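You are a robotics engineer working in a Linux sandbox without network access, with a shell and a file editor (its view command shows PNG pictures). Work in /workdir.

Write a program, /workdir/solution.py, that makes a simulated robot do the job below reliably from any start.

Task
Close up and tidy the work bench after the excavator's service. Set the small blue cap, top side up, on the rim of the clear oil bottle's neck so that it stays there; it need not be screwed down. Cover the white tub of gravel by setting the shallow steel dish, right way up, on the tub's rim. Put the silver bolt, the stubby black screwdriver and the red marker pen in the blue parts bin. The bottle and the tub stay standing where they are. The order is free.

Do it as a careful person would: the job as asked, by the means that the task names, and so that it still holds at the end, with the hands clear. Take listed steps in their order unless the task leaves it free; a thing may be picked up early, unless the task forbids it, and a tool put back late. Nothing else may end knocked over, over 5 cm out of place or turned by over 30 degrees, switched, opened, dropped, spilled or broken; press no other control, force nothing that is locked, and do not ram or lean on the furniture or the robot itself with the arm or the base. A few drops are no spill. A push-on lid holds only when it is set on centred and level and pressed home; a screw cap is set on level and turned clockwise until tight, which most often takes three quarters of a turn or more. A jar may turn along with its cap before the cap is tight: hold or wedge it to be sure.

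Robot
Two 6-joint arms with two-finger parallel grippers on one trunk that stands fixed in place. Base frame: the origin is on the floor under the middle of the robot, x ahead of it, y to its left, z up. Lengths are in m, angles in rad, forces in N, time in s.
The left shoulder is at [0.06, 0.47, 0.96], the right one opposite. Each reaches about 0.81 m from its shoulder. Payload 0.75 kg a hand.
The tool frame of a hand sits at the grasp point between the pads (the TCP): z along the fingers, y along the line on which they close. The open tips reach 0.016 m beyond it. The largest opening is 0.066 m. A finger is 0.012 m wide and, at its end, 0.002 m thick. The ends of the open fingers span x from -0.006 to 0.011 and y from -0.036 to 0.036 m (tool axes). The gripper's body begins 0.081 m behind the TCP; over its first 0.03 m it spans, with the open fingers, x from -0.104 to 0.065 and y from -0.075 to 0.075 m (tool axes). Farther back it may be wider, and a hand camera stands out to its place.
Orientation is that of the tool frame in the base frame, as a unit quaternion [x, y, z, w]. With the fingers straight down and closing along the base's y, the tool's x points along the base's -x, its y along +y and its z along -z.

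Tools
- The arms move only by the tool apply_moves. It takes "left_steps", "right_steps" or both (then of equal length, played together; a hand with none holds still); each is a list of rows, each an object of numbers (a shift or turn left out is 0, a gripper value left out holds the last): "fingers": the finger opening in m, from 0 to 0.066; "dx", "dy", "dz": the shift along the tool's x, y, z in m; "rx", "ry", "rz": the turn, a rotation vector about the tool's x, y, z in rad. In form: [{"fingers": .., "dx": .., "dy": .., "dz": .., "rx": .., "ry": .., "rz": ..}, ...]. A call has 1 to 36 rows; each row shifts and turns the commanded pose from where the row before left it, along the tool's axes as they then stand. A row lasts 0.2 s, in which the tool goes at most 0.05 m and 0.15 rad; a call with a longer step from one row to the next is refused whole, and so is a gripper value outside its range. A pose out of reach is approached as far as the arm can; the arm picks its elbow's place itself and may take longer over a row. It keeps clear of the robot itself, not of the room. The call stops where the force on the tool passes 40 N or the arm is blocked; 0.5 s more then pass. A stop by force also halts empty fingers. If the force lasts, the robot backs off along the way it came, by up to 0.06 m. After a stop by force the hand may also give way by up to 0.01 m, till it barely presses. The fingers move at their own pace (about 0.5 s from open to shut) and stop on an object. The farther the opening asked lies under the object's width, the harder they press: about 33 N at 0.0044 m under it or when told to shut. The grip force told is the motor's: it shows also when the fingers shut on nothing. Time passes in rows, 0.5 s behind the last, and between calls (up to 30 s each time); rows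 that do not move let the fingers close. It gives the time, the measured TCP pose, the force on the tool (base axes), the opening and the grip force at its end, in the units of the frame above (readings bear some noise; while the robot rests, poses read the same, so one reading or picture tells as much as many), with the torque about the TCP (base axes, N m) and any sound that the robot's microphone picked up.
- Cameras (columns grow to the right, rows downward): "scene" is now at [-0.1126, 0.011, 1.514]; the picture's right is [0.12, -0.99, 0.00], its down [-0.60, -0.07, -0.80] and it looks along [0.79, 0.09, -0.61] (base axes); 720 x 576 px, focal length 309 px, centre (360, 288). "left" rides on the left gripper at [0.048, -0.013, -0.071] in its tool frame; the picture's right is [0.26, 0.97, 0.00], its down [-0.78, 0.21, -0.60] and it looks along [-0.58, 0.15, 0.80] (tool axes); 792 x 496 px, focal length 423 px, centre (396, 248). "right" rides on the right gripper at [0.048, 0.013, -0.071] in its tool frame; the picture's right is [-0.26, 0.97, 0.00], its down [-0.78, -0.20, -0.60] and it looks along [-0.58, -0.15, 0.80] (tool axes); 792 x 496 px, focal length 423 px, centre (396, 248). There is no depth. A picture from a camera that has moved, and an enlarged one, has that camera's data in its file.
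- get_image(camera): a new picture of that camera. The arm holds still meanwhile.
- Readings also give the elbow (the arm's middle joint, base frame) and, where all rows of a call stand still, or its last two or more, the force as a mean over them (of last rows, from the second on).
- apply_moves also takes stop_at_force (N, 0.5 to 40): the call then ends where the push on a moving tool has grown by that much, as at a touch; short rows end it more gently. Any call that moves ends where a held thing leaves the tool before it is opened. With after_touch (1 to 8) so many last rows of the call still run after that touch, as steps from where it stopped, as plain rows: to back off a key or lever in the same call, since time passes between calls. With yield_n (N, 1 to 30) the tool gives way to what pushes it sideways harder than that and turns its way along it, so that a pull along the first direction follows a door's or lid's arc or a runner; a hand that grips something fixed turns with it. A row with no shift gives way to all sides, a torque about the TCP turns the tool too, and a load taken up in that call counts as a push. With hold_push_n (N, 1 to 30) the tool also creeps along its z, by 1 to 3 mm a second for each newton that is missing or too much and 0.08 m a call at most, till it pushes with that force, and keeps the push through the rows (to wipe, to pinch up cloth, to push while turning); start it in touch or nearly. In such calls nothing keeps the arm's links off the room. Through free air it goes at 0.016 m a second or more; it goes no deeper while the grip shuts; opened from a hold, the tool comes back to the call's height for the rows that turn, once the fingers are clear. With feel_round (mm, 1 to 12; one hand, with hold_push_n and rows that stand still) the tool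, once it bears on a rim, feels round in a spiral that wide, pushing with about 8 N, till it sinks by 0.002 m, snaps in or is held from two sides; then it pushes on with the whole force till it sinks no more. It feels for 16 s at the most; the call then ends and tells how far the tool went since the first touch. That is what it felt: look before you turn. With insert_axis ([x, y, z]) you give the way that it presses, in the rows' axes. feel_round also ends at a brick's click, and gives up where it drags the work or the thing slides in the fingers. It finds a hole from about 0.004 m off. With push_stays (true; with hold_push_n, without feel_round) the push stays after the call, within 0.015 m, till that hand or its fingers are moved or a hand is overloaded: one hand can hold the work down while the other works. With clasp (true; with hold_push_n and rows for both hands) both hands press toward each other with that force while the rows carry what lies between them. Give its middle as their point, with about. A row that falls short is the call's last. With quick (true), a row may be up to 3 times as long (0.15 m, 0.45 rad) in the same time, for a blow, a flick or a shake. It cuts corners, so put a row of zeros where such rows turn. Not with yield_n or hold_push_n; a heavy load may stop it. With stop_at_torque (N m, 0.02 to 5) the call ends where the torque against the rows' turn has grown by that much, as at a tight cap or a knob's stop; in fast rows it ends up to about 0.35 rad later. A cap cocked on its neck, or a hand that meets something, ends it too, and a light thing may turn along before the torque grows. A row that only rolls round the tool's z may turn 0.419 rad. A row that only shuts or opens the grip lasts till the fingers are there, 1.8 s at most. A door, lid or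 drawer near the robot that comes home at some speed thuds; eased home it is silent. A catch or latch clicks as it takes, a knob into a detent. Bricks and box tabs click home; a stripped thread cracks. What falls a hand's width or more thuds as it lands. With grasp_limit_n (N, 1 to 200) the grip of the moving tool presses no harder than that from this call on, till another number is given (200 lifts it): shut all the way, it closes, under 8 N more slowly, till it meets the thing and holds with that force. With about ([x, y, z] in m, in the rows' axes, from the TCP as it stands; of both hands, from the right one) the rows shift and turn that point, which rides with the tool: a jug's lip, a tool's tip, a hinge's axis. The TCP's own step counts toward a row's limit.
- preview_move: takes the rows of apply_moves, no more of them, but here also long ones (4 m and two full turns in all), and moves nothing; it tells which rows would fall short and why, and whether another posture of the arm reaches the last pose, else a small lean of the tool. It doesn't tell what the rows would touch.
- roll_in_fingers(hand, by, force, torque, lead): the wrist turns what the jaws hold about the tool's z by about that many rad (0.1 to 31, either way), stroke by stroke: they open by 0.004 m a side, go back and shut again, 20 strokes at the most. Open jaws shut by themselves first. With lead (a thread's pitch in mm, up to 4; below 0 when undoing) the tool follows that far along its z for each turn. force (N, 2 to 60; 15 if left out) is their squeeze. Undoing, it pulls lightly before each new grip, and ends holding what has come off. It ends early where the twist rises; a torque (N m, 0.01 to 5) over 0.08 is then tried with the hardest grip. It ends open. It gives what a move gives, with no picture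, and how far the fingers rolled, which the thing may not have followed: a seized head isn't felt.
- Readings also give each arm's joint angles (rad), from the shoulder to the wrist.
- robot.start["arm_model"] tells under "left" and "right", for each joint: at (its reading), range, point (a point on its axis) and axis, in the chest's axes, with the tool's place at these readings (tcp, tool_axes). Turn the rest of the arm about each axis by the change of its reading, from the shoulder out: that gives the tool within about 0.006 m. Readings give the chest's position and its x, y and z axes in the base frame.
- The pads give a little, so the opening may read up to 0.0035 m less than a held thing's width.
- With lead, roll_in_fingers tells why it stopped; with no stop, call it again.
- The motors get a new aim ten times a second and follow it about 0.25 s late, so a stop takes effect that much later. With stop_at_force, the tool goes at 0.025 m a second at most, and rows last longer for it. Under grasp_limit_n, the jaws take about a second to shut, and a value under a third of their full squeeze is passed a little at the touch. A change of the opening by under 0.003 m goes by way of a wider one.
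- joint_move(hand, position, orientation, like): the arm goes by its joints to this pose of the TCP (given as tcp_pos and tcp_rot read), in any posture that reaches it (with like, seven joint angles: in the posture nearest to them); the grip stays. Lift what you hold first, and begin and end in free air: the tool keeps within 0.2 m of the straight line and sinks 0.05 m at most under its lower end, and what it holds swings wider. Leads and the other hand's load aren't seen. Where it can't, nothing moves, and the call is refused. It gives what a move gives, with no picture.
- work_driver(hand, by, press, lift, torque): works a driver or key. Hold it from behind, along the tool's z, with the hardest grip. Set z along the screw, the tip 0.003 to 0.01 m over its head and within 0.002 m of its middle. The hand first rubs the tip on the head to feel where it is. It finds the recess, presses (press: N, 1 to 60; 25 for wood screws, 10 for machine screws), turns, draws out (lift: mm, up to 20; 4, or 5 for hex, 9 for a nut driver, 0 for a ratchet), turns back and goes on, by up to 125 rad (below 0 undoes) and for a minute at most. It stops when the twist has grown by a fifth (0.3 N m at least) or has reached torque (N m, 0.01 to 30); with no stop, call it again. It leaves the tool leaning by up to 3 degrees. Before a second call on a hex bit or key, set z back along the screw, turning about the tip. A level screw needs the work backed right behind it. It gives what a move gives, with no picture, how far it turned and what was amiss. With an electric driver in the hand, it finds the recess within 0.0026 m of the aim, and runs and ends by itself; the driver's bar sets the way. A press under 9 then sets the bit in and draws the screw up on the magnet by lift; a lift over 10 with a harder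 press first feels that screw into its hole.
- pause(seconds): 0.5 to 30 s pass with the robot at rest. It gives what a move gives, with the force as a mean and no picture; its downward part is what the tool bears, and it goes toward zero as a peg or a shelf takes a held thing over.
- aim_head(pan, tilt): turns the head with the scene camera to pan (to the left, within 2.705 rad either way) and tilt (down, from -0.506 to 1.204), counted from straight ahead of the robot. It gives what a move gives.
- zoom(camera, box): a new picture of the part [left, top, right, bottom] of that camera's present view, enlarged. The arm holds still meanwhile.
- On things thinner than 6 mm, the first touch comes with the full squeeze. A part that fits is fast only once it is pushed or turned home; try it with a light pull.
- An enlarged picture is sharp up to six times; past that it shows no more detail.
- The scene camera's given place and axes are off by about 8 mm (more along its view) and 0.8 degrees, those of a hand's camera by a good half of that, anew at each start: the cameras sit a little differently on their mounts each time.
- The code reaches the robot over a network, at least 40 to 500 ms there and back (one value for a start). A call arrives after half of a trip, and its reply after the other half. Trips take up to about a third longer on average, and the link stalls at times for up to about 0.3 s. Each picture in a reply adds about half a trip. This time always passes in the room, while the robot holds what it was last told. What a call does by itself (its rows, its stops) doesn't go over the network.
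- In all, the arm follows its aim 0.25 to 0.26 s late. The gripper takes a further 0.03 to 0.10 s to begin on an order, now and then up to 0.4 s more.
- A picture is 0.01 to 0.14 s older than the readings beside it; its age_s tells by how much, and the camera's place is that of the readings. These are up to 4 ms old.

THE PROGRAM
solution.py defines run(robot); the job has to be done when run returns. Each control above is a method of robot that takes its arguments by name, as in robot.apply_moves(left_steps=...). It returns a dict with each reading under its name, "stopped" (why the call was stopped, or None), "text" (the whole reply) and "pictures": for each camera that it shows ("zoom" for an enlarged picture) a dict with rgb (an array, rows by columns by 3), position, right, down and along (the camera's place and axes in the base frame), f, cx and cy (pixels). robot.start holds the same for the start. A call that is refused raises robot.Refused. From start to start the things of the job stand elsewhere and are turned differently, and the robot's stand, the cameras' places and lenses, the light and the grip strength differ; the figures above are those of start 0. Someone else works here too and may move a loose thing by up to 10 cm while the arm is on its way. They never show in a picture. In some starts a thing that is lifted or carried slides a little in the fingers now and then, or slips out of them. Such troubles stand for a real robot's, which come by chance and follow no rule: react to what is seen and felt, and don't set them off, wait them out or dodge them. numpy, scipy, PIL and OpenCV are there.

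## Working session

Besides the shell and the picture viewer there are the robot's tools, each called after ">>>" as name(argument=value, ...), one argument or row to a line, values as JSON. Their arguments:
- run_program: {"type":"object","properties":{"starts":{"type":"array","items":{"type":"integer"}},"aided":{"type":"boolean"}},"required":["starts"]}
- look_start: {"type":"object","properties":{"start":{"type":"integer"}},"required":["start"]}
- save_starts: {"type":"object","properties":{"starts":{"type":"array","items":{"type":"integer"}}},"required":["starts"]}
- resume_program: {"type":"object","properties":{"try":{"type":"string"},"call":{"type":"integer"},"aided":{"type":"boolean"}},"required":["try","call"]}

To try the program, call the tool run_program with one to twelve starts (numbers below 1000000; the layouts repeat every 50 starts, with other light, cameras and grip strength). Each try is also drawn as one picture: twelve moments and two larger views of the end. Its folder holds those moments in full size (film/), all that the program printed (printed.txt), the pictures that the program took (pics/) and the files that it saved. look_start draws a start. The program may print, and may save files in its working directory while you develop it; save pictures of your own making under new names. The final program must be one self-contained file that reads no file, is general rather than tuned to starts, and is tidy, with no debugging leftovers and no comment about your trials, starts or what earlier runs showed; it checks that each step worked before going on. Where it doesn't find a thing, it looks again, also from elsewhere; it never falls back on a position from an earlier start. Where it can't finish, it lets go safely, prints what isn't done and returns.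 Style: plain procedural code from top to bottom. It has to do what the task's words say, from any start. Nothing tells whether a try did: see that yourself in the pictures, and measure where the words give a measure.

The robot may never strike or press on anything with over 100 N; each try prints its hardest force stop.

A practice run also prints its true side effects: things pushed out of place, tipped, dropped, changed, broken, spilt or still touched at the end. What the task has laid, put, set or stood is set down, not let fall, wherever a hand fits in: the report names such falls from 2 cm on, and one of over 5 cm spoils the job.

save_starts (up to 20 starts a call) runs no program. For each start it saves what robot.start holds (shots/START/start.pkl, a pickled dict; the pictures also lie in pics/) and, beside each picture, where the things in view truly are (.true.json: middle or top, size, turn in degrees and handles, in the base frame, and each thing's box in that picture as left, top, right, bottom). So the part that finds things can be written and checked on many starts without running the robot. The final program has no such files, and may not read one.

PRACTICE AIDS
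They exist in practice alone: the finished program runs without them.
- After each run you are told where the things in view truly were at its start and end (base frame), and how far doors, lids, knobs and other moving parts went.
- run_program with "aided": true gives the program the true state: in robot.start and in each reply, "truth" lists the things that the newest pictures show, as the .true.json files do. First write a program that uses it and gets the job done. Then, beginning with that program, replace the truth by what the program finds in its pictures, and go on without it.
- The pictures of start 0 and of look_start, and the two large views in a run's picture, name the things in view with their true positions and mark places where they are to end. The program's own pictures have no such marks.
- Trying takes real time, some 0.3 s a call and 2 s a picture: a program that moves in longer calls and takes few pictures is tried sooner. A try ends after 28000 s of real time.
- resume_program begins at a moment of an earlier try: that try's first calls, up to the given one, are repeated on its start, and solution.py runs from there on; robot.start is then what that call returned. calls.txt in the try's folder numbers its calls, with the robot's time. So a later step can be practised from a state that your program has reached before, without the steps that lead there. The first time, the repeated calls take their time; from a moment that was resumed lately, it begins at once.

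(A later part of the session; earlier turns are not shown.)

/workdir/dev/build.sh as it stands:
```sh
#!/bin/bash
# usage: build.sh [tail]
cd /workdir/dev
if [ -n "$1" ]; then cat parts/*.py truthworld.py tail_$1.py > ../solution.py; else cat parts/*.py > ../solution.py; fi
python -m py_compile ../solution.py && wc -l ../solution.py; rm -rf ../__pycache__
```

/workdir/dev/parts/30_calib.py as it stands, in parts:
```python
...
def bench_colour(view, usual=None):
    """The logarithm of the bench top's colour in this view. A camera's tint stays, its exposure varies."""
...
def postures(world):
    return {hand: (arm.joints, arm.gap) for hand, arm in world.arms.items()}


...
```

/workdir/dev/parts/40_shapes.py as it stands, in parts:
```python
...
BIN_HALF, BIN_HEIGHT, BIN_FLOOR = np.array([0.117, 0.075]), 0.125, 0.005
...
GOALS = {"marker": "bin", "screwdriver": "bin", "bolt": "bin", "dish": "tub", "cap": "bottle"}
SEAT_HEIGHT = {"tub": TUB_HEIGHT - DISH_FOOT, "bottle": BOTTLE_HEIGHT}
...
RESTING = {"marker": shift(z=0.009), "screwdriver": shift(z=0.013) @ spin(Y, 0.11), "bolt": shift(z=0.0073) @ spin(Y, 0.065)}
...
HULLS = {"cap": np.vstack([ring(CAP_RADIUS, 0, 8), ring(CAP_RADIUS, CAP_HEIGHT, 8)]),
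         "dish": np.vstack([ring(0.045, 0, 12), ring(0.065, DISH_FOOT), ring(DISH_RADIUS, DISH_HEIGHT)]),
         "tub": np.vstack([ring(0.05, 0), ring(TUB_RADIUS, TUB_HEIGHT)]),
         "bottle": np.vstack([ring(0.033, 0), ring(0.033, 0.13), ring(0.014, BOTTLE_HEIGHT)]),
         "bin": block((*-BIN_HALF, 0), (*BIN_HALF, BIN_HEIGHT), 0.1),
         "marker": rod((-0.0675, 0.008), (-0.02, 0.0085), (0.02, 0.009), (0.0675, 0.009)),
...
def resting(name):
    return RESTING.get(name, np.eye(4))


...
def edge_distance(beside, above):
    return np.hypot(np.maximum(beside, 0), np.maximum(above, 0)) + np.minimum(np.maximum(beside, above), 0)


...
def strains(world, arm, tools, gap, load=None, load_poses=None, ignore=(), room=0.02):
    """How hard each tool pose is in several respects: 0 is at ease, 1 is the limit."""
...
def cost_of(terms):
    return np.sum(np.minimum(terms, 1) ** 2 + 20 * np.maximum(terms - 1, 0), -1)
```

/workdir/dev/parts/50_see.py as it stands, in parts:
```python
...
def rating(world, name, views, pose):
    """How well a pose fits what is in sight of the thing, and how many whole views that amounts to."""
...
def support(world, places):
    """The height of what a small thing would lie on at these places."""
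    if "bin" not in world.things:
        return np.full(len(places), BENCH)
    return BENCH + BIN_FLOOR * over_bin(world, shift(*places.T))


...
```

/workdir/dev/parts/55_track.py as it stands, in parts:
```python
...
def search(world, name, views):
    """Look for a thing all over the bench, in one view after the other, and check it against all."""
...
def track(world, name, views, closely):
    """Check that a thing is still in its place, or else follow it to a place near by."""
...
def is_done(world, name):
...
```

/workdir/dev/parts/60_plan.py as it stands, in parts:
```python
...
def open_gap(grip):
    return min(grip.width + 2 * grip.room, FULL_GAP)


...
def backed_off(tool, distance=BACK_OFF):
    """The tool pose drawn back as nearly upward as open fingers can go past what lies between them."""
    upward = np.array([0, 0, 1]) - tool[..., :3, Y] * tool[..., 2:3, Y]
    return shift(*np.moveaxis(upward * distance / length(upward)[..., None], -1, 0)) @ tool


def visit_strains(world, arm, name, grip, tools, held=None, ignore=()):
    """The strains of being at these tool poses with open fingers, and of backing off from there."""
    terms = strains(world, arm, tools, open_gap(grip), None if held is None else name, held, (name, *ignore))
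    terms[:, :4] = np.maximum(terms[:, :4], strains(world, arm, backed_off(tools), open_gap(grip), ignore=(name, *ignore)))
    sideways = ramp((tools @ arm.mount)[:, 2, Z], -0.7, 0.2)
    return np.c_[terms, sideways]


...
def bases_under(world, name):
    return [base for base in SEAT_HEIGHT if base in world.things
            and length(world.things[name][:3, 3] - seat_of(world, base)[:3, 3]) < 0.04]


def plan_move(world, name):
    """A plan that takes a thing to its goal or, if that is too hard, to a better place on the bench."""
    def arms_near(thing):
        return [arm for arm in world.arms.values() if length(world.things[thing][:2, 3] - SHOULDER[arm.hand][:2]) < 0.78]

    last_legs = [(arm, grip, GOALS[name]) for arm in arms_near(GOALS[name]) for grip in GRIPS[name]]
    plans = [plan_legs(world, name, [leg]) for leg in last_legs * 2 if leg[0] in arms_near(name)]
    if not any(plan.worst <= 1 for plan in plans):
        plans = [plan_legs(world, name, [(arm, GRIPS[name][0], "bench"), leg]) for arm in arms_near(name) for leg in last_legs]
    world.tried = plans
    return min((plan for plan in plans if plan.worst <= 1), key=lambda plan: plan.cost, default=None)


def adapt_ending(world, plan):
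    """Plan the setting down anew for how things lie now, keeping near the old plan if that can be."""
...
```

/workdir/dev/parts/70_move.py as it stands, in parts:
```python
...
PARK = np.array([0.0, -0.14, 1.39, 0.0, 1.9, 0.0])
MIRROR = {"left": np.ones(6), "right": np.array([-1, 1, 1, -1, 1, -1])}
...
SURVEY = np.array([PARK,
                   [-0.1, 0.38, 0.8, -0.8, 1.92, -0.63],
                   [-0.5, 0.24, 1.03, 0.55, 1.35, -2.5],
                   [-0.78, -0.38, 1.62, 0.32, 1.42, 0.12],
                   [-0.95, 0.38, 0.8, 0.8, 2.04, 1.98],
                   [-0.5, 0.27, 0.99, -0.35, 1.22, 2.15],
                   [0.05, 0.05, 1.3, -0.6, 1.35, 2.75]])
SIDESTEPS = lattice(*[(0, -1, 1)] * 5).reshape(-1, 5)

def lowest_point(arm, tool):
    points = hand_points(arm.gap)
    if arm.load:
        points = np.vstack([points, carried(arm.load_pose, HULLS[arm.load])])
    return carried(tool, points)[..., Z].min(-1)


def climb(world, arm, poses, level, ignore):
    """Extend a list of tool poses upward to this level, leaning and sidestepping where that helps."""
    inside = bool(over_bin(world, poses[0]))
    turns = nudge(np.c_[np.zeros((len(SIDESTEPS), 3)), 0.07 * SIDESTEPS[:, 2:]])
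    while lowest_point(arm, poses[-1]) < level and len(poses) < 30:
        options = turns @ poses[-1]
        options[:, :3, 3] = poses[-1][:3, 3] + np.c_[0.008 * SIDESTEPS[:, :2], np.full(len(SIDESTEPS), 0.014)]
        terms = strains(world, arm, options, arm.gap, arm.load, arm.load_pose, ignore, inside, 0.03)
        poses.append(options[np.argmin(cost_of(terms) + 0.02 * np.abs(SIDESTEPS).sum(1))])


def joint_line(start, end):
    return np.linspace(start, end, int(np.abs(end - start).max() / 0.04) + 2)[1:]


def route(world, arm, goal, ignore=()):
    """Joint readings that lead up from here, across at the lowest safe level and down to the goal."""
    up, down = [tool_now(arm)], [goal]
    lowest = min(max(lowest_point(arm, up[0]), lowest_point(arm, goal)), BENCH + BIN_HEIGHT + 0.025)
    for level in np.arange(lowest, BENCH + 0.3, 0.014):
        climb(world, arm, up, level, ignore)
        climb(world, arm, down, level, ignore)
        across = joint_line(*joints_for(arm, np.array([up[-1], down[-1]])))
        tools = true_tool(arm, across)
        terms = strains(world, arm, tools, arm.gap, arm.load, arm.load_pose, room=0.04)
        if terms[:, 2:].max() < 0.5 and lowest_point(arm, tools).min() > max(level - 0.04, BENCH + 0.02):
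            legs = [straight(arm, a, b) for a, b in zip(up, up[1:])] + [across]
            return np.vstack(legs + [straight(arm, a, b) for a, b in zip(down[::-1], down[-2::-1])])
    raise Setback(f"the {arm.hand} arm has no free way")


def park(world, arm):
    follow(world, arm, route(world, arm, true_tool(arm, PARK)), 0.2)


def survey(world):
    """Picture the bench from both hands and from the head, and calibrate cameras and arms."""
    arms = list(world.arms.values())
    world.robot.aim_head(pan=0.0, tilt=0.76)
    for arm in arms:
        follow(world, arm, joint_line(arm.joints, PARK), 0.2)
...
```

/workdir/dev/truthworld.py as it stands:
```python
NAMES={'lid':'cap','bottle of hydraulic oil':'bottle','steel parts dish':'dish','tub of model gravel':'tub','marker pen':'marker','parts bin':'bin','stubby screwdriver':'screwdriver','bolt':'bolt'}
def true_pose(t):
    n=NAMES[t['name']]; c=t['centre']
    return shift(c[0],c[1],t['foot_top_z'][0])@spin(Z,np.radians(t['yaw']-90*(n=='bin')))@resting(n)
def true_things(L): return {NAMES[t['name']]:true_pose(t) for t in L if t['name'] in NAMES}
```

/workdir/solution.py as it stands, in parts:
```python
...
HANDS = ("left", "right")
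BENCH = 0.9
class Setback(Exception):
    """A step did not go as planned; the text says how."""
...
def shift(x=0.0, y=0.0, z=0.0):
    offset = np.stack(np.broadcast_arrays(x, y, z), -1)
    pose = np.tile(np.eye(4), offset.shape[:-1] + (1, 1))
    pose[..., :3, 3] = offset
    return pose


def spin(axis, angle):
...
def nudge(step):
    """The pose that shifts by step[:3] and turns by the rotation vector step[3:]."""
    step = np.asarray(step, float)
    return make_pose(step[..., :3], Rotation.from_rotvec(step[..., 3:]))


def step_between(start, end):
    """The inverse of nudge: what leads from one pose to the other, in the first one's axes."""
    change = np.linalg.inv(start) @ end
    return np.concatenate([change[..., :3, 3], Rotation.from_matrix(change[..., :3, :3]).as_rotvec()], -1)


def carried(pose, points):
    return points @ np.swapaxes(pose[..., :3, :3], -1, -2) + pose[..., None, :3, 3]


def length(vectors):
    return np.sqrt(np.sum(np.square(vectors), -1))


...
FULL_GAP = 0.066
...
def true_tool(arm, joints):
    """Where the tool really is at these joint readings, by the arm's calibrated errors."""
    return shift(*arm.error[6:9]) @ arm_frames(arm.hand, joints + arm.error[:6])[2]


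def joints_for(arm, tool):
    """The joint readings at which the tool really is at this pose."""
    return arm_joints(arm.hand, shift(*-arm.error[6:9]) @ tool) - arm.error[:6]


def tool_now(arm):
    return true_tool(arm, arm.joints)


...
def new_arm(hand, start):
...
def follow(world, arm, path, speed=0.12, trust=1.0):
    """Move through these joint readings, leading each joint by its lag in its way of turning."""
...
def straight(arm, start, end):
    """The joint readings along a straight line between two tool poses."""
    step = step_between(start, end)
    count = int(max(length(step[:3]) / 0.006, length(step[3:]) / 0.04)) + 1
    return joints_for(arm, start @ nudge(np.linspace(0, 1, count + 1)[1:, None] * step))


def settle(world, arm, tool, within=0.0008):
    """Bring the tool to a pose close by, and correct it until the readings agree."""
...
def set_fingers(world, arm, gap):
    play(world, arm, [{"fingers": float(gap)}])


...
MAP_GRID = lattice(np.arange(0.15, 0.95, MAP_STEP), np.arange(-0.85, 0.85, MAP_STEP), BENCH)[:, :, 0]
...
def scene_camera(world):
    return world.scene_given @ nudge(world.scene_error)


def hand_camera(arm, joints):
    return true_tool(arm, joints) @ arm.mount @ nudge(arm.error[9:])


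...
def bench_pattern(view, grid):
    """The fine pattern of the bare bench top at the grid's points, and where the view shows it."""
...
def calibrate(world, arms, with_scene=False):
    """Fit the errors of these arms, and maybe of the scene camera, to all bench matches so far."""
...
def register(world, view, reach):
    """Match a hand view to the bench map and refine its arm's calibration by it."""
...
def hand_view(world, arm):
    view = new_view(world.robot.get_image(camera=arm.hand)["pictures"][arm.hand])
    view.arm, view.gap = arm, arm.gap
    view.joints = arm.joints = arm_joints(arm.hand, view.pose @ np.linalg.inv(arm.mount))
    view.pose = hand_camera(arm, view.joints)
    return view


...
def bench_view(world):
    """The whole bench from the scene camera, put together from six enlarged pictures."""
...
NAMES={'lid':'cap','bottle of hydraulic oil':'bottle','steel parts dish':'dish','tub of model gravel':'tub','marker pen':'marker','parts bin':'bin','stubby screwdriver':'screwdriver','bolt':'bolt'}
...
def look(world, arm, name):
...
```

```bash
cd /workdir/dev; cat > edit.py <<'E'
def sub(path,old,new,count=1):
    s=open(path).read(); assert old in s,(path,old[:60]); open(path,'w').write(s.replace(old,new) if count==0 else s.replace(old,new,count))
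def between(path,a,b,new):
    s=open(path).read(); i=s.index(a); j=s.index(b,i) if b else len(s); open(path,'w').write(s[:i]+new+s[j:])
E
python - <<'E'
from edit import *
p='parts/40_shapes.py'
sub(p,"return np.hypot(np.maximum(beside, 0), np.maximum(above, 0)) + np.minimum(np.maximum(beside, above), 0)","return np.sqrt(np.maximum(beside, 0) ** 2 + np.maximum(above, 0) ** 2) + np.minimum(np.maximum(beside, above), 0)")
sub(p,"20 * np.maximum(terms - 1, 0)","40 * np.maximum(terms - 1, 0)")
sub('parts/60_plan.py',"plan.worst <= 1","plan.worst < 1.03",0)
p='parts/70_move.py'
between(p,'def climb(',None,'''def climb(world, arm, poses, level, ignore):
    """Extend a list of tool poses upward to this level, leaning and sidestepping where that helps."""
    turns = nudge(np.c_[np.zeros((len(SIDESTEPS), 3)), 0.07 * SIDESTEPS[:, 2:]])
    while lowest_point(arm, poses[-1]) < level and len(poses) < 30:
        options = turns @ poses[-1]
        options[:, :3, 3] = poses[-1][:3, 3] + np.c_[0.008 * SIDESTEPS[:, :2], np.full(len(SIDESTEPS), CLIMB_STEP)]
        terms = strains(world, arm, options, arm.gap, arm.load, arm.load_pose, ignore, 0.03)
        poses.append(options[np.argmin(cost_of(terms) + 0.03 * np.abs(SIDESTEPS).sum(1))])


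def joint_line(start, end):
    return np.linspace(start, end, int(np.abs(end - start).max() / 0.03) + 2)[1:]


def apart(one, other):
    """About how far the parts of the hand are from each other in two tool poses."""
    step = step_between(one, other)
    return length(step[..., :3]) + 0.08 * length(step[..., 3:])


def route(world, arm, goal, ignore=()):
    """Joint readings that lead up from here, across at the lowest safe level and down to the goal."""
    up, down = [tool_now(arm)], [goal]
    lowest = min(max(lowest_point(arm, up[0]), lowest_point(arm, goal)), BENCH + BIN_HEIGHT + 0.04)
    for level in np.arange(lowest - CLIMB_STEP, BENCH + 0.3, CLIMB_STEP):
        climb(world, arm, up, level, ignore)
        climb(world, arm, down, level, ignore)
        across = joint_line(*joints_for(arm, np.array([up[-1], down[-1]])))
        tools = true_tool(arm, across)
        terms = strains(world, arm, tools, arm.gap, arm.load, arm.load_pose, room=0.04)
        clear = terms[:, 2:].max() < 0.5 and lowest_point(arm, tools).min() > max(level - 0.04, BENCH + 0.02)
        if clear or apart(up[-1], down[-1]) < 0.03:
            legs = [straight(arm, a, b) for a, b in zip(up, up[1:])] + [across]
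            return np.vstack(legs + [straight(arm, a, b) for a, b in zip(down[::-1], down[-2::-1])])
    raise Setback(f"the {arm.hand} arm has no free way")


def move_straight(world, arm, tool, speed=0.05):
    follow(world, arm, straight(arm, tool_now(arm), tool), speed)


def park(world, arm):
    if np.abs(arm.joints - PARK).max() > 0.1:
        follow(world, arm, route(world, arm, true_tool(arm, PARK)), 0.2)


def tour(world, postures):
    """Pictures from both hands in these postures, headed by one of the whole bench from the head."""
    views = []
    for arm in world.arms.values():
        for joints in postures * MIRROR[arm.hand]:
            follow(world, arm, joint_line(arm.joints, joints), 0.22)
            views.append(hand_view(world, arm))
        follow(world, arm, joint_line(arm.joints, PARK), 0.22)
    return [bench_view(world)] + views


def survey(world):
    """Picture the bench from many sides, and calibrate cameras and arms."""
    arms = list(world.arms.values())
    world.robot.aim_head(pan=0.0, tilt=0.76)
    for arm in arms:
        follow(world, arm, joint_line(arm.joints, PARK), 0.2)
        set_fingers(world, arm, FULL_GAP)
    scene, *views = tour(world, SURVEY)
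    world.bench_map, world.bench = bench_pattern(scene, MAP_GRID)[0], bench_colour(scene)
    for reach in (45, 6):
        for view in views:
            register(world, view, reach)
        if not all(arm.sightings for arm in arms):
            raise Setback("the hand cameras could not be matched to the bench")
        calibrate(world, arms, with_scene=True)
    scene.pose = scene_camera(world)
    for view in views:
        view.pose = hand_camera(view.arm, view.joints)
    for arm in arms:
        arm.bench = np.median([bench_colour(view) for view in views if view.arm is arm], 0)
    return [scene] + views


''')
sub(p,'SIDESTEPS = lattice','CLIMB_STEP = 0.014\nSIDESTEPS = lattice')
E
cat > parts/80_job.py <<'E'
# ---------------------------------------------------------------- the job

def approach(world, arm, name, aim, ignore):
    """Go to the tool pose that aim gives, stopping on the way to look at a thing and to aim anew."""
    for _ in range(10):
        goal = aim()
        if apart(tool_now(arm), goal) < 0.008:
            return
        path = route(world, arm, goal, ignore)
        left = length(true_tool(arm, path)[:, :3, 3] - goal[:3, 3])
        if left.max() > 0.12:
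            follow(world, arm, path[:np.flatnonzero(left > 0.08)[-1] + 1], 0.16)
        else:
            follow(world, arm, path, 0.07)
            settle(world, arm, goal, 0.003)
        look(world, arm, name)
    raise Setback(f"the {arm.hand} hand does not get to the {name}")


def check_grip(world, plan):
    arm, width = plan.arm, plan.grip.width
    if not max(width - 0.007, 0.002) < arm.gap < width + 0.006:
        raise Setback(f"the {plan.name} is not in the fingers")


def pick_up(world, plan):
    arm, name = plan.arm, plan.name
    under = bases_under(world, name)

    def aim():
        tool = world.things[name] @ plan.tool
        if visit_strains(world, arm, name, plan.grip, tool[None], ignore=under).max() > 1.15:
            raise Setback(f"the {name} has to be gripped in another way")
        return tool

    set_fingers(world, arm, open_gap(plan.grip))
    look(world, arm, name)
    approach(world, arm, name, lambda: backed_off(aim()), [name, *under])
    settle(world, arm, backed_off(aim()), 0.002)
    move_straight(world, arm, backed_off(aim(), 0.004))
    settle(world, arm, aim())
    look(world, arm, name)
    if apart(tool_now(arm), aim()) > 0.007:
        raise Setback(f"the {name} is not between the fingers")
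    settle(world, arm, aim(), 0.0015)
    set_fingers(world, arm, 0.0)
    check_grip(world, plan)
    arm.load, arm.load_pose = name, np.linalg.inv(tool_now(arm)) @ world.things[name]
    move_straight(world, arm, shift(z=0.025) @ tool_now(arm))
    check_grip(world, plan)


def set_down(world, plan):
    arm, name = plan.arm, plan.name
    hover = 0.004 if plan.site == "bin" else 0.012

    def aim(height):
        check_grip(world, plan)
        plan.end = adapt_ending(world, plan)
        if plan.end is None:
            plan.site = "bench"
            raise Setback(f"the {name} cannot be set down there with this grip")
        return shift(z=height) @ plan.end @ np.linalg.inv(arm.load_pose)

    watched = name if plan.site == "bench" else plan.site
    look(world, arm, watched)
    approach(world, arm, watched, lambda: aim(hover), [plan.site] * (plan.site in SEAT_HEIGHT))
    if plan.site == "bottle":
        settle(world, arm, aim(0.004))
        look(world, arm, watched)
    settle(world, arm, aim(0.0), 0.002 if plan.site == "bin" else 0.0008)
    check_grip(world, plan)
    set_fingers(world, arm, open_gap(plan.grip))
    arm.load = None
    world.things[name] = plan.end if plan.site in SEAT_HEIGHT else laid_down(world, name, plan.end)
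    move_straight(world, arm, backed_off(tool_now(arm)))
    follow(world, arm, route(world, arm, shift(z=0.03) @ tool_now(arm)), 0.07)
    look(world, arm, name)
    if plan.site != "bench" and not is_done(world, name):
        raise Setback(f"the {name} did not stay where it was put")


def laid_down(world, name, pose):
    """How a thing will lie once it is let go from this pose."""
    height = support(world, pose[None, :3, 3])[0]
    return shift(*pose[:2, 3], height) @ spin(Z, np.arctan2(pose[1, X], pose[0, X])) @ resting(name)


def withdraw(world, plan):
    """After a setback, take the hand clear; it keeps what it still holds well."""
    arm = plan.arm
    if arm.load and arm.gap < max(plan.grip.width - 0.007, 0.002):
        world.lost.add(arm.load)
        world.things[arm.load] = laid_down(world, arm.load, tool_now(arm) @ arm.load_pose)
        arm.load = None
    if not arm.load:
        set_fingers(world, arm, open_gap(plan.grip))
    if lowest_point(arm, tool_now(arm)) < BENCH + 0.2:
        move_straight(world, arm, backed_off(tool_now(arm)))


def take_stock(world):
    """With the arms out of the way, check on every thing and search for those that are lost."""
    for arm in world.arms.values():
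        park(world, arm)
    views, held = [bench_view(world)], [arm.load for arm in world.arms.values()]
    for name in LOOKS:
        if name in world.things and name not in held and name not in world.lost:
            track(world, name, views, False)
    if world.lost:
        views = tour(world, SURVEY[1::2]) if not any(held) else views
        for name in [name for name in LOOKS if name in world.lost]:
            search(world, name, views)


def next_plan(world, tries):
    for name, base in GOALS.items():
        if tries[name] < 6 and not is_done(world, name) and not {name, base} & world.lost:
            plan = plan_move(world, name)
            if plan:
                tries[name] += 1
                return plan
    return None


def tidy_bench(world):
    views = survey(world)
    for name in LOOKS:
        search(world, name, views)
    world.free_area = ConvexHull(np.vstack([carried(pose, HULLS[name])[:, :2] for name, pose in world.things.items()]))
    tries, plan, checked = dict.fromkeys(GOALS, 0), None, False
    for _ in range(40):
        try:
            if world.lost and not checked:
                take_stock(world)
                checked = True
            if not (plan and plan.arm.load):
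                plan = next_plan(world, tries)
                if plan is None:
                    if checked:
                        return
                    take_stock(world)
                    checked = True
                    continue
                for arm in world.arms.values():
                    if arm is not plan.arm:
                        park(world, arm)
                checked = False
                pick_up(world, plan)
            checked = False
            set_down(world, plan)
        except Setback as setback:
            print(f"Setback: {setback}.")
            if plan:
                withdraw(world, plan)


def run(robot):
    world = SimpleNamespace(robot=robot, arms={hand: new_arm(hand, robot.start) for hand in HANDS},
                            scene_given=None, scene_error=np.zeros(6), things={}, lost=set(LOOKS),
                            random=np.random.default_rng(0))
    tidy_bench(world)
    for name, base in GOALS.items():
        if not is_done(world, name):
            print(f"Not done: the {name} is not {'in' if base == 'bin' else 'on'} the {base}.")
E
cat > tail_log.py <<'E'

# ======== development tail: logging only
import pickle, time
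np.set_printoptions(precision=1, suppress=True, linewidth=200)
LOG = []; TRUTH = {}; FRESH = []; CLOCK = [0.0]; NOTES = open('notes.txt', 'w'); COUNT = [0]; T0 = [0]
def note(*a, loud=False):
    s = f'[{COUNT[0]} t={CLOCK[0]:.0f} c={time.process_time() - T0[0]:.0f}] ' + ' '.join(f'{x:.2f}' if isinstance(x, float) else str(x) for x in a)
    NOTES.write(s + '\n'); NOTES.flush()
    if loud: _print(s, flush=True)
_print = print
def print(*a): note(*a, loud=True)
class Spy:
    def __init__(s, r): s.r = r; s.start = r.start; s.Refused = r.Refused; s.take(r.start)
    def take(s, rep):
        if rep.get('pictures'):
            FRESH[:] = rep.get('truth', [])
            for t in FRESH: TRUTH[t['name']] = t
        CLOCK[0] = rep.get('time', CLOCK[0])
    def __getattr__(s, k):
        def f(**kw):
            rep = getattr(s.r, k)(**kw); s.take(rep); COUNT[0] += 1
            t = rep.get('text', '')
            if 'sound' in t or 'heard' in t or rep.get('stopped'): note('   TEXT', rep.get('stopped'), [l[:120] for l in t.split('\n') if 'sound' in l or 'heard' in l])
            return rep
        return f
PENDING = []
def keep(world, tag):
    for view, truth, fresh, n in PENDING:
        d = dict(vars(view)); d['rgb'] = cv2.imencode('.png', view.rgb, [cv2.IMWRITE_PNG_COMPRESSION, 1])[1]
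        d['arm'] = view.arm and view.arm.hand
        d.update(scene_given=world.scene_given, scene_error=world.scene_error, tag=tag, n=n, truth=truth, fresh=fresh, things=dict(world.things), before=dict(BEFORE), lost=set(world.lost), scene_bench=getattr(world, 'bench', None),
                 arms={h: dict(joints=view.postures[h][0], gap=view.postures[h][1], load=a.load, load_pose=a.load_pose, error=a.error, mount=a.mount, bench=a.bench) for h, a in world.arms.items()})
        LOG.append(d)
    PENDING.clear()
BEFORE = {}
def wrap(name, after=None, before=None):
    f = globals()[name]
    def g(*a, **k):
        if before: before(*a, **k)
        r = None
        try:
            r = f(*a, **k); return r
        finally:
            if after: after(r, *a, **k)
    globals()[name] = g
def pend(v, *a):
    if v is not None: PENDING.append((v, dict(TRUTH), [t['name'] for t in FRESH], COUNT[0]))
for _n in ('hand_view', 'scene_close_up', 'bench_view'): wrap(_n, pend)
def tr(n):
    return next((t for t in TRUTH.values() if NAMES.get(t['name']) == n), None)
def centre(n, p): return (p @ shift(z=0 if n in RESTING else HULLS[n][:, 2].max() / 2))[:3, 3]
def err(w, n):
    t = tr(n)
    return '' if t is None else f"{n} err {(centre(n, w.things[n]) - t['centre']) * 1000} true {np.array(t['centre']) * 1000} tilt {t['tilt']} yaw {t['yaw']}"
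def after_look(r, w, arm, name):
    views = [p[0] for p in PENDING]; keep(w, name)
    s = ''
    for n in dict.fromkeys([name] + [arm.load] * bool(arm.load)):
        R = [rating(w, n, [v], w.things[n]) for v in views]
        st = step_between(BEFORE[n], w.things[n]) if n != arm.load else step_between(BEFORE['lp'], arm.load_pose)
        s += f' | {n} ' + ' '.join('%.2f/%.1f' % x for x in R) + f' moved {length(st[:3]) * 1000:.1f}mm {np.degrees(length(st[3:])):.0f}d ' + err(w, n)
    note('  look', len(LOG) - 2, 'tcp', (tool_now(arm)[:3, 3] * 1000).round(), 'gap %.1f' % (arm.gap * 1000), s, w.lost or '')
def before_look(w, arm, name): BEFORE.clear(); BEFORE.update(w.things, lp=arm.load_pose)
wrap('look', after_look, before_look)
wrap('survey', lambda r, w: keep(w, 'survey'))
wrap('take_stock', lambda r, w: (keep(w, 'stock'), note('stock', w.lost, {n: bool(is_done(w, n)) for n in GOALS})))
wrap('search', lambda r, w, n, views: note(' search', n, n in w.lost and 'LOST' or '%.2f/%.1f ' % rating(w, n, views, w.things[n]) + err(w, n)))
wrap('plan_move', lambda p, w, n: note('PLAN', n, *((p.arm.hand, p.site, p.grip.span is None and 'ends' or '', 'cost', float(p.cost), 'worst', float(p.worst), 'lean', np.degrees(np.arccos(-(w.things[n] @ p.tool)[2, 2])).round()) if p else ('NONE', [(round(q.cost, 1), round(q.worst, 2), int(q.terms.argmax())) for q in w.tried]))))
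wrap('settle', lambda r, w, arm, tool, *a: note('    settle', step_between(tool, tool_now(arm))[:3] * 1000))
wrap('set_fingers', lambda r, w, arm, gap: note('    fingers', '%.1f -> %.1f' % (gap * 1000, arm.gap * 1000)))
_run = run
def run(robot):
    T0[0] = time.process_time(); t1 = time.time()
    try:
        _run(Spy(robot))
    finally:
        pickle.dump(LOG, open('log.pkl', 'wb')); print('end: real', round(time.time() - t1), 'views', len(LOG))
E
./build.sh log; python - <<'E'
import importlib.util,os
os.chdir('/tmp')
sp=importlib.util.spec_from_file_location('s','/workdir/solution.py'); m=importlib.util.module_from_spec(sp); sp.loader.exec_module(m)
E
rm -rf /workdir/__pycache__; python -m pyflakes /workdir/solution.py 2>&1 | head
```

```text
1401 ../solution.py
python3.13: No module named pyflakes
```

>>> run_program(
  starts=[4],
  aided=true,
)

```text
start 4: the program ran to its end; ended at 1408 s after 622 calls; force stops 0; side effects: none; picture: runs/012_start4/film.png
truly, at the start (base frame, m): lid middle [0.49, -0.35, 0.908], turned -90.0 degrees; bottle of hydraulic oil middle [0.335, -0.176, 0.994], turned 46.0 degrees; steel parts dish middle [0.57, 0.11, 0.921], turned -90.0 degrees; tub of model gravel middle [0.503, -0.077, 0.943], turned 114.0 degrees; marker pen middle [0.433, 0.487, 0.909], turned 151.0 degrees; parts bin middle [0.438, 0.299, 0.962], turned -85.0 degrees; stubby screwdriver middle [0.35, 0.151, 0.916], turned 76.0 degrees; bolt middle [0.356, 0.021, 0.909], turned -88.0 degrees
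truly, at the end (base frame, m): lid middle [0.335, -0.176, 1.086], turned -39.0 degrees; bottle of hydraulic oil middle [0.335, -0.176, 0.994], turned 46.0 degrees; steel parts dish middle [0.563, 0.119, 0.921], turned -91.0 degrees; tub of model gravel middle [0.503, -0.077, 0.943], turned 114.0 degrees; marker pen middle [0.428, 0.299, 0.913], turned -70.0 degrees; parts bin middle [0.437, 0.3, 0.962], turned -85.0 degrees; stubby screwdriver middle [0.47, 0.307, 0.92], turned -85.0 degrees; left bench drawer middle [0.468, 0.365, 0.789], slid to 0.0 (shut 0.0, open 0.34)
truly, parts that move: left bench drawer slides from 0 (shut) to 340 (open) mm: 0 at the start, 0 to 0 on the way, 0 at the end; kitchen scale tare button slides from 0 (shut) to 2 (open) mm: -0 at the start, -0 to -0 on the way, -0 at the end; charger start key slides from 0 (shut) to 2 (open) mm: -0 at the start, -0 to -0 on the way, -0 at the end; right bench drawer slides from 0 (shut) to 340 (open) mm: 0 at the start, 0 to 0 on the way, 0 at the end; oil flow dial turns from -120 (shut) to 120 (open) degrees: 0 at the start, 0 to 0 on the way, 0 at the end; transmitter power switch slides from -12 (shut) to 0 (open) mm: -0 at the start, -0 to -0 on the way, -0 at the end; right stick turns from 0 (shut) to 25 (open) degrees: 0 at the start, 0 to 0 on the way, 0 at the end; right stick sideways turns from 0 (shut) to 25 (open) degrees: -0 at the start, -0 to -0 on the way, -0 at the end
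[60 t=139 c=94] Setback: the marker is not between the fingers.
[193 t=404 c=144] Setback: the bolt is not where it was expected.
[258 t=547 c=167] Setback: the dish is not between the fingers.
[314 t=677 c=192] Setback: the dish is not between the fingers.
[358 t=788 c=216] Setback: the dish is not where it was expected.
[420 t=944 c=250] Setback: the dish is not where it was expected.
[473 t=1081 c=281] Setback: the dish is not where it was expected.
[518 t=1202 c=312] Setback: the dish is not where it was expected.
[594 t=1352 c=344] Setback: the cap is not where it was expected.
[622 t=1404 c=364] Not done: the bolt is not in the bin.
[622 t=1404 c=364] Not done: the dish is not on the tub.
[622 t=1404 c=364] Not done: the cap is not on the bottle.
[622 t=1404 c=376] end: real 2088 views 207
```

```bash
cd /workdir; ls runs/012_start4 runs/012_start4/pics | head -20; du -sh runs/012_start4; cut -c1-260 runs/012_start4/notes.txt | grep -v settle | head -90
```

```text
runs/012_start4:
calls.txt
film
film.png
log.pkl
notes.txt
pics
printed.txt
solution.py

runs/012_start4/pics:
000_left.json
000_left.png
000_right.json
000_right.png
000_scene.json
000_scene.png
008_left.json
008_left.png
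011_left.json
287M	runs/012_start4
[3 t=6 c=0]     fingers 66.0 -> 65.8
[5 t=8 c=0]     fingers 66.0 -> 66.0
[41 t=78 c=23]  search bin 0.63/5.4 bin err [-2.6  0.5  0.5] true [438. 299. 962.] tilt 0 yaw -85.0
[41 t=78 c=24]  search tub 0.59/6.8 tub err [-3.2 -0.3 -0.5] true [503. -77. 943.] tilt 0 yaw 114.0
[41 t=78 c=25]  search dish 0.49/6.4 dish err [-3.   0.2  0. ] true [570. 110. 921.] tilt 0 yaw -90.0
[41 t=78 c=39]  search bottle 0.38/4.9 bottle err [-4.1 -0.1  0. ] true [ 335. -176.  994.] tilt 0 yaw 46.0
[41 t=78 c=40]  search cap 0.69/5.4 cap err [-4. -1.  0.] true [ 490. -350.  908.] tilt 0 yaw -90.0
[41 t=78 c=44]  search marker 0.57/2.9 marker err [-2.9 -0.7  0. ] true [433. 487. 909.] tilt 0 yaw 151.0
[41 t=78 c=63]  search screwdriver 0.37/5.7 screwdriver err [-2.4 -0.  -3. ] true [350. 151. 916.] tilt 0 yaw 76.0
[41 t=78 c=88]  search bolt 0.47/4.3 bolt err [-3.1  0.  -1.7] true [356.  21. 909.] tilt 0 yaw -88.0
[41 t=78 c=90] PLAN marker left bin  cost 2.56 worst 1.00 lean 11.00
[42 t=112 c=90]     fingers 29.0 -> 28.9
[44 t=112 c=91]   look 15 tcp [ 295.  475. 1163.] gap 28.9  | marker 0.63/0.7 0.60/0.9 moved 0.3mm 0d marker err [-3.1 -0.5  0. ] true [433. 487. 909.] tilt 0 yaw 151.0 
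[47 t=122 c=92]   look 17 tcp [ 407.  500. 1031.] gap 28.9  | marker 0.54/0.4 0.59/0.9 moved 0.3mm 0d marker err [-2.8 -0.5  0. ] true [433. 487. 909.] tilt 0 yaw 151.0 
[52 t=130 c=93]   look 19 tcp [405. 500. 947.] gap 28.9  | marker 0.72/0.5 0.61/0.8 moved 0.2mm 0d marker err [-3.  -0.6  0. ] true [433. 487. 909.] tilt 0 yaw 151.0 
[60 t=139 c=94]   look 21 tcp [406. 501. 919.] gap 28.9  | marker 0.38/0.3 0.41/0.2 moved 40.7mm 180d marker err [ 32.1 -21.    0. ] true [433. 487. 909.] tilt 0 yaw 151.0 
[60 t=139 c=94] Setback: the marker is not between the fingers.
[61 t=142 c=94]     fingers 29.0 -> 28.9
[62 t=144 c=96] PLAN marker left bin  cost 3.32 worst 0.98 lean 13.00
[63 t=147 c=96]     fingers 29.0 -> 28.9
[65 t=147 c=97]   look 23 tcp [406. 502. 947.] gap 28.9  | marker 0.74/0.5 0.62/0.8 moved 40.5mm 180d marker err [-2.8 -0.5  0. ] true [433. 487. 909.] tilt 0 yaw 151.0 
[70 t=170 c=98]   look 25 tcp [437. 471. 947.] gap 28.9  | marker 0.65/0.7 0.61/0.7 moved 0.3mm 0d marker err [-3.1 -0.6  0. ] true [433. 487. 909.] tilt 0 yaw 151.0 
[78 t=179 c=99]   look 27 tcp [440. 477. 921.] gap 28.9  | marker 0.62/0.7 0.57/0.5 moved 0.2mm 0d marker err [-3.  -0.6  0. ] true [433. 487. 909.] tilt 0 yaw 151.0 
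[79 t=182 c=99]     fingers 0.0 -> 15.5
[82 t=184 c=102]   look 29 tcp [439. 476. 946.] gap 15.5  | bin 0.00/0.0 0.56/1.0 moved 1.2mm 1d bin err [-3.7  1.1  0.5] true [438. 299. 962.] tilt 0 yaw -85.0 | marker 0.35/0.2 0.51/0.6 moved 0.6mm 0d marker err [-2.8 -0.8  0.1] true [431. 486. 934.] tilt 0 
[86 t=198 c=103]   look 31 tcp [ 421.  315. 1021.] gap 15.5  | bin 0.15/0.1 0.55/0.8 moved 0.1mm 0d bin err [-3.8  1.2  0.5] true [438. 299. 962.] tilt 0 yaw -85.0 | marker 0.39/0.2 0.62/0.9 moved 1.8mm 1d marker err [-1.6  1.9 -0.3] true [ 425.  300. 1007.] t
[90 t=206 c=105]   look 33 tcp [420. 312. 939.] gap 15.5  | bin 0.00/0.0 0.43/0.9 moved 4.8mm 1d bin err [-8.3 -0.6  0.5] true [438. 299. 962.] tilt 0 yaw -85.0 | marker 0.39/0.2 0.30/0.6 moved 0.8mm 3d marker err [-1.3  1.8  1. ] true [425. 297. 925.] tilt 15
[93 t=209 c=106]   look 35 tcp [416. 313. 940.] gap 15.5  | bin 0.04/0.0 0.37/0.9 moved 2.5mm 0d bin err [-5.8 -0.1  0.5] true [438. 299. 962.] tilt 0 yaw -85.0 | marker 0.39/0.2 0.32/0.5 moved 1.3mm 0d marker err [-1.   1.4  1.5] true [421. 298. 927.] tilt 15
[96 t=216 c=107]     fingers 29.0 -> 29.5
[100 t=221 c=108]   look 37 tcp [417. 313. 993.] gap 29.5  | marker 0.75/0.5 0.59/0.6 moved 0.4mm 1d marker err [-1.2  0.5  1. ] true [423. 297. 913.] tilt 18 yaw -71.0 
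[100 t=221 c=110] PLAN screwdriver left bin  cost 0.87 worst 0.63 lean 11.00
[101 t=227 c=110]     fingers 45.0 -> 44.5
[103 t=227 c=111]   look 39 tcp [416. 314. 993.] gap 44.5  | screwdriver 0.00/0.0 0.36/1.0 moved 0.7mm 2d screwdriver err [-1.9  0.5 -3. ] true [350. 151. 916.] tilt 0 yaw 76.0 
[107 t=241 c=113]   look 41 tcp [ 331.  112. 1034.] gap 44.5  | screwdriver 0.34/0.4 0.34/1.0 moved 0.2mm 1d screwdriver err [-2.1  0.4 -3. ] true [350. 151. 916.] tilt 0 yaw 76.0 
[110 t=247 c=114]   look 43 tcp [333. 118. 952.] gap 44.5  | screwdriver 0.61/0.5 0.06/0.3 moved 1.2mm 2d screwdriver err [-2.9 -0.4 -3. ] true [350. 151. 916.] tilt 0 yaw 76.0 
[117 t=257 c=117]   look 45 tcp [337. 118. 923.] gap 44.5  | screwdriver 0.51/0.6 -0.02/0.1 moved 0.4mm 2d screwdriver err [-3.2 -0.  -3. ] true [350. 151. 916.] tilt 0 yaw 76.0 
[122 t=267 c=117]     fingers 0.0 -> 33.4
[125 t=268 c=120]   look 47 tcp [334. 119. 944.] gap 33.4  | bin 0.00/0.0 0.57/0.6 moved 2.3mm 0d bin err [-3.5  0.3  0.5] true [438. 299. 962.] tilt 0 yaw -85.0 | screwdriver 0.69/0.5 0.00/0.0 moved 6.0mm 12d screwdriver err [-1.7 -1.  -9.2] true [348. 153. 9
[129 t=285 c=124]   look 49 tcp [ 468.  332. 1024.] gap 33.4  | bin 0.18/0.1 0.56/0.8 moved 0.7mm 0d bin err [-3.5  1.   0.5] true [438. 299. 962.] tilt 0 yaw -85.0 | screwdriver 0.52/0.4 0.47/0.6 moved 4.7mm 5d screwdriver err [-0.4  1.2 -3.2] true [ 477.  29
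[133 t=295 c=126]   look 51 tcp [467. 340. 939.] gap 33.4  | bin -0.04/0.0 0.50/0.9 moved 0.6mm 0d bin err [-3.6  0.4  0.5] true [438. 299. 962.] tilt 0 yaw -85.0 | screwdriver 0.39/0.4 0.52/0.6 moved 0.6mm 2d screwdriver err [-0.   0.8 -4. ] true [473. 305. 9
[135 t=300 c=126]     fingers 45.0 -> 45.4
[139 t=305 c=127]   look 53 tcp [457. 339. 996.] gap 45.4  | screwdriver 0.54/0.4 0.50/1.0 moved 2.9mm 4d screwdriver err [-2.4  0.6 -2. ] true [471. 306. 920.] tilt 22 yaw -85.0 
[139 t=305 c=132] PLAN bolt left bin ends cost 1.65 worst 0.84 lean 10.00
[140 t=314 c=132]     fingers 66.0 -> 66.1
[142 t=314 c=133]   look 55 tcp [456. 339. 996.] gap 66.1  | bolt 0.00/0.0 0.49/1.0 moved 1.2mm 1d bolt err [-2.8  0.5 -1.7] true [356.  21. 909.] tilt 0 yaw -88.0 
[146 t=329 c=134]   look 57 tcp [ 352.   21. 1030.] gap 66.1  | bolt 0.49/1.0 0.51/1.0 moved 0.3mm 1d bolt err [-2.8  0.2 -1.7] true [356.  21. 909.] tilt 0 yaw -88.0 
[152 t=339 c=135]   look 59 tcp [350.  20. 948.] gap 66.1  | bolt 0.56/1.0 0.12/0.0 moved 0.7mm 0d bolt err [-3.4  0.5 -1.7] true [356.  21. 909.] tilt 0 yaw -88.0 
[162 t=351 c=136]   look 61 tcp [348.  22. 920.] gap 66.1  | bolt 0.55/0.9 0.06/0.0 moved 0.1mm 1d bolt err [-3.4  0.4 -1.7] true [356.  21. 909.] tilt 0 yaw -88.0 
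[164 t=356 c=136]     fingers 0.0 -> 56.4
[167 t=358 c=137]   look 63 tcp [348.  22. 943.] gap 56.4  | bin 0.00/0.0 0.37/0.8 moved 0.2mm 0d bin err [-3.4  0.4  0.5] true [438. 299. 962.] tilt 0 yaw -85.0 | bolt 0.57/0.7 0.12/0.0 moved 6.1mm 13d bolt err [-5.   1.7 -7.8] true [356.  21. 935.] tilt 1 ya
[170 t=368 c=140]   look 65 tcp [ 424.  274. 1018.] gap 56.4  | bin 0.24/0.1 0.48/0.8 moved 4.9mm 0d bin err [-8.3  0.3  0.5] true [438. 299. 962.] tilt 0 yaw -85.0 | bolt 0.60/0.7 0.18/0.1 moved 5.6mm 8d bolt err [-2.7 -1.1 -2.3] true [ 426.  276. 1009.] tilt
[176 t=378 c=141]   look 67 tcp [421. 263. 933.] gap 56.0  | bin -0.04/0.0 0.41/0.7 moved 1.2mm 0d bin err [-7.8 -0.8  0.5] true [438. 299. 962.] tilt 0 yaw -85.0 | bolt 0.40/0.6 0.05/0.0 moved 12.2mm 6d bolt err [-7.   4.5  4. ] true [423. 265. 927.] tilt 21 
[183 t=387 c=142]   look 69 tcp [427. 257. 931.] gap 56.3  | bin 0.01/0.0 0.39/0.7 moved 2.1mm 2d bin err [-9.7  0.1  0.5] true [438. 299. 962.] tilt 0 yaw -85.0 | bolt 0.33/0.7 0.06/0.0 moved 1.9mm 1d bolt err [-7.6  4.9  5. ] true [429. 260. 926.] tilt 15 ya
[189 t=397 c=142]     fingers 66.0 -> 66.2
[193 t=404 c=144]   look 71 tcp [413. 275. 968.] gap 66.2  | bolt -0.03/0.8 -0.34/0.7 moved 0.0mm 0d bolt err [ -5.9   6.1 -10.7] true [425. 261. 923.] tilt 23 yaw 5.0 {'bolt'}
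[193 t=404 c=144] Setback: the bolt is not where it was expected.
[194 t=407 c=144]     fingers 66.0 -> 66.2
[222 t=456 c=157]  search bolt LOST
[222 t=456 c=157] stock {'bolt'} {'marker': True, 'screwdriver': True, 'bolt': False, 'dish': False, 'cap': False}
[222 t=456 c=162] PLAN dish left tub  cost 0.80 worst 0.70 lean 40.00
[223 t=479 c=162]     fingers 26.0 -> 26.0
[225 t=479 c=163]   look 81 tcp [ 263.  492. 1148.] gap 26.0  | dish 0.00/0.0 0.55/1.0 moved 0.2mm 0d dish err [-3.1  0.2  0. ] true [570. 110. 921.] tilt 0 yaw -90.0 {'bolt'}
[228 t=488 c=164]   look 83 tcp [ 497.  153. 1057.] gap 26.0  | dish 0.56/0.4 0.52/0.4 moved 0.7mm 0d dish err [-3.5  0.8  0. ] true [570. 110. 921.] tilt 0 yaw -90.0 {'bolt'}
[236 t=508 c=165]   look 85 tcp [502. 157. 984.] gap 26.1  | dish 0.62/0.6 0.16/0.2 moved 1.3mm 0d dish err [-2.6  1.1  0. ] true [569. 111. 921.] tilt 0 yaw -89.0 {'bolt'}
[244 t=523 c=166]   look 87 tcp [501. 158. 984.] gap 26.1  | dish 0.62/0.6 0.18/0.2 moved 1.0mm 0d dish err [-3.2  0.8  0. ] true [569. 112. 921.] tilt 0 yaw -89.0 {'bolt'}
[249 t=531 c=167]   look 89 tcp [502. 161. 964.] gap 26.1  | dish 0.49/0.6 0.13/0.3 moved 0.1mm 0d dish err [-3.3  0.8  0. ] true [569. 112. 921.] tilt 0 yaw -89.0 {'bolt'}
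[258 t=547 c=167]   look 91 tcp [505. 155. 951.] gap 26.1  | dish 0.49/0.6 0.11/0.2 moved 0.4mm 0d dish err [-3.4  1.2  0. ] true [569. 112. 921.] tilt 0 yaw -89.0 {'bolt'}
[258 t=547 c=167] Setback: the dish is not between the fingers.
[259 t=550 c=167]     fingers 26.0 -> 26.1
[287 t=601 c=183]  search bolt LOST
[287 t=601 c=184] stock {'bolt'} {'marker': True, 'screwdriver': True, 'bolt': False, 'dish': False, 'cap': False}
[287 t=601 c=188] PLAN dish left tub  cost 0.79 worst 0.70 lean 40.00
[288 t=626 c=188]     fingers 26.0 -> 26.1
[290 t=626 c=189]   look 101 tcp [ 262.  493. 1147.] gap 26.1  | dish 0.00/0.0 0.53/1.0 moved 0.6mm 0d dish err [-3.4  0.6  0. ] true [569. 112. 921.] tilt 0 yaw -89.0 {'bolt'}
[293 t=635 c=190]   look 103 tcp [ 496.  155. 1028.] gap 26.1  | dish 0.40/0.4 0.34/0.2 moved 0.3mm 0d dish err [-3.6  0.4  0. ] true [569. 112. 921.] tilt 0 yaw -89.0 {'bolt'}
[301 t=654 c=191]   look 105 tcp [498. 156. 987.] gap 26.0  | dish 0.48/0.6 0.23/0.2 moved 1.7mm 0d dish err [-3.1  1.2  0. ] true [567. 112. 921.] tilt 0 yaw -92.0 {'bolt'}
[306 t=662 c=192]   look 107 tcp [496. 156. 964.] gap 26.0  | dish 0.51/0.6 -0.01/0.2 moved 0.2mm 0d dish err [-2.8  1.1  0. ] true [567. 112. 921.] tilt 0 yaw -92.0 {'bolt'}
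[314 t=677 c=192]   look 109 tcp [501. 155. 931.] gap 25.8  | dish 0.39/0.4 0.06/0.2 moved 2.0mm 0d dish err [-2.9  0.2  0. ] true [569. 113. 921.] tilt 0 yaw -92.0 {'bolt'}
[314 t=677 c=192] Setback: the dish is not between the fingers.
[315 t=680 c=192]     fingers 26.0 -> 25.8
[343 t=730 c=208]  search bolt LOST
[343 t=730 c=209] stock {'bolt'} {'marker': True, 'screwdriver': True, 'bolt': False, 'dish': False, 'cap': False}
[343 t=730 c=213] PLAN dish left tub  cost 0.79 worst 0.70 lean 40.00
[344 t=755 c=213]     fingers 26.0 -> 25.8
[346 t=755 c=214]   look 119 tcp [ 265.  492. 1147.] gap 25.8  | dish 0.00/0.0 0.54/1.0 moved 0.3mm 0d dish err [-2.6  0.6  0. ] true [563. 119. 921.] tilt 0 yaw -91.0 {'bolt'}
[350 t=768 c=215]   look 121 tcp [ 519.   51. 1029.] gap 25.8  | dish 0.45/0.5 0.06/0.3 moved 0.7mm 0d dish err [-2.8 -0.1  0. ] true [563. 119. 921.] tilt 0 yaw -91.0 {'bolt'}
[358 t=788 c=216]   look 123 tcp [518.  52. 989.] gap 25.8  | dish 0.34/0.6 -0.02/0.2 moved 0.0mm 0d dish err [-2.8 -0.1  0. ] true [563. 119. 921.] tilt 0 yaw -91.0 {'dish', 'bolt'}
[358 t=788 c=216] Setback: the dish is not where it was expected.
[359 t=790 c=216]     fingers 26.0 -> 25.8
[388 t=845 c=218]  search dish 0.43/3.8 dish err [-2.8  0.9  0. ] true [563. 119. 921.] tilt 0 yaw -91.0
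```

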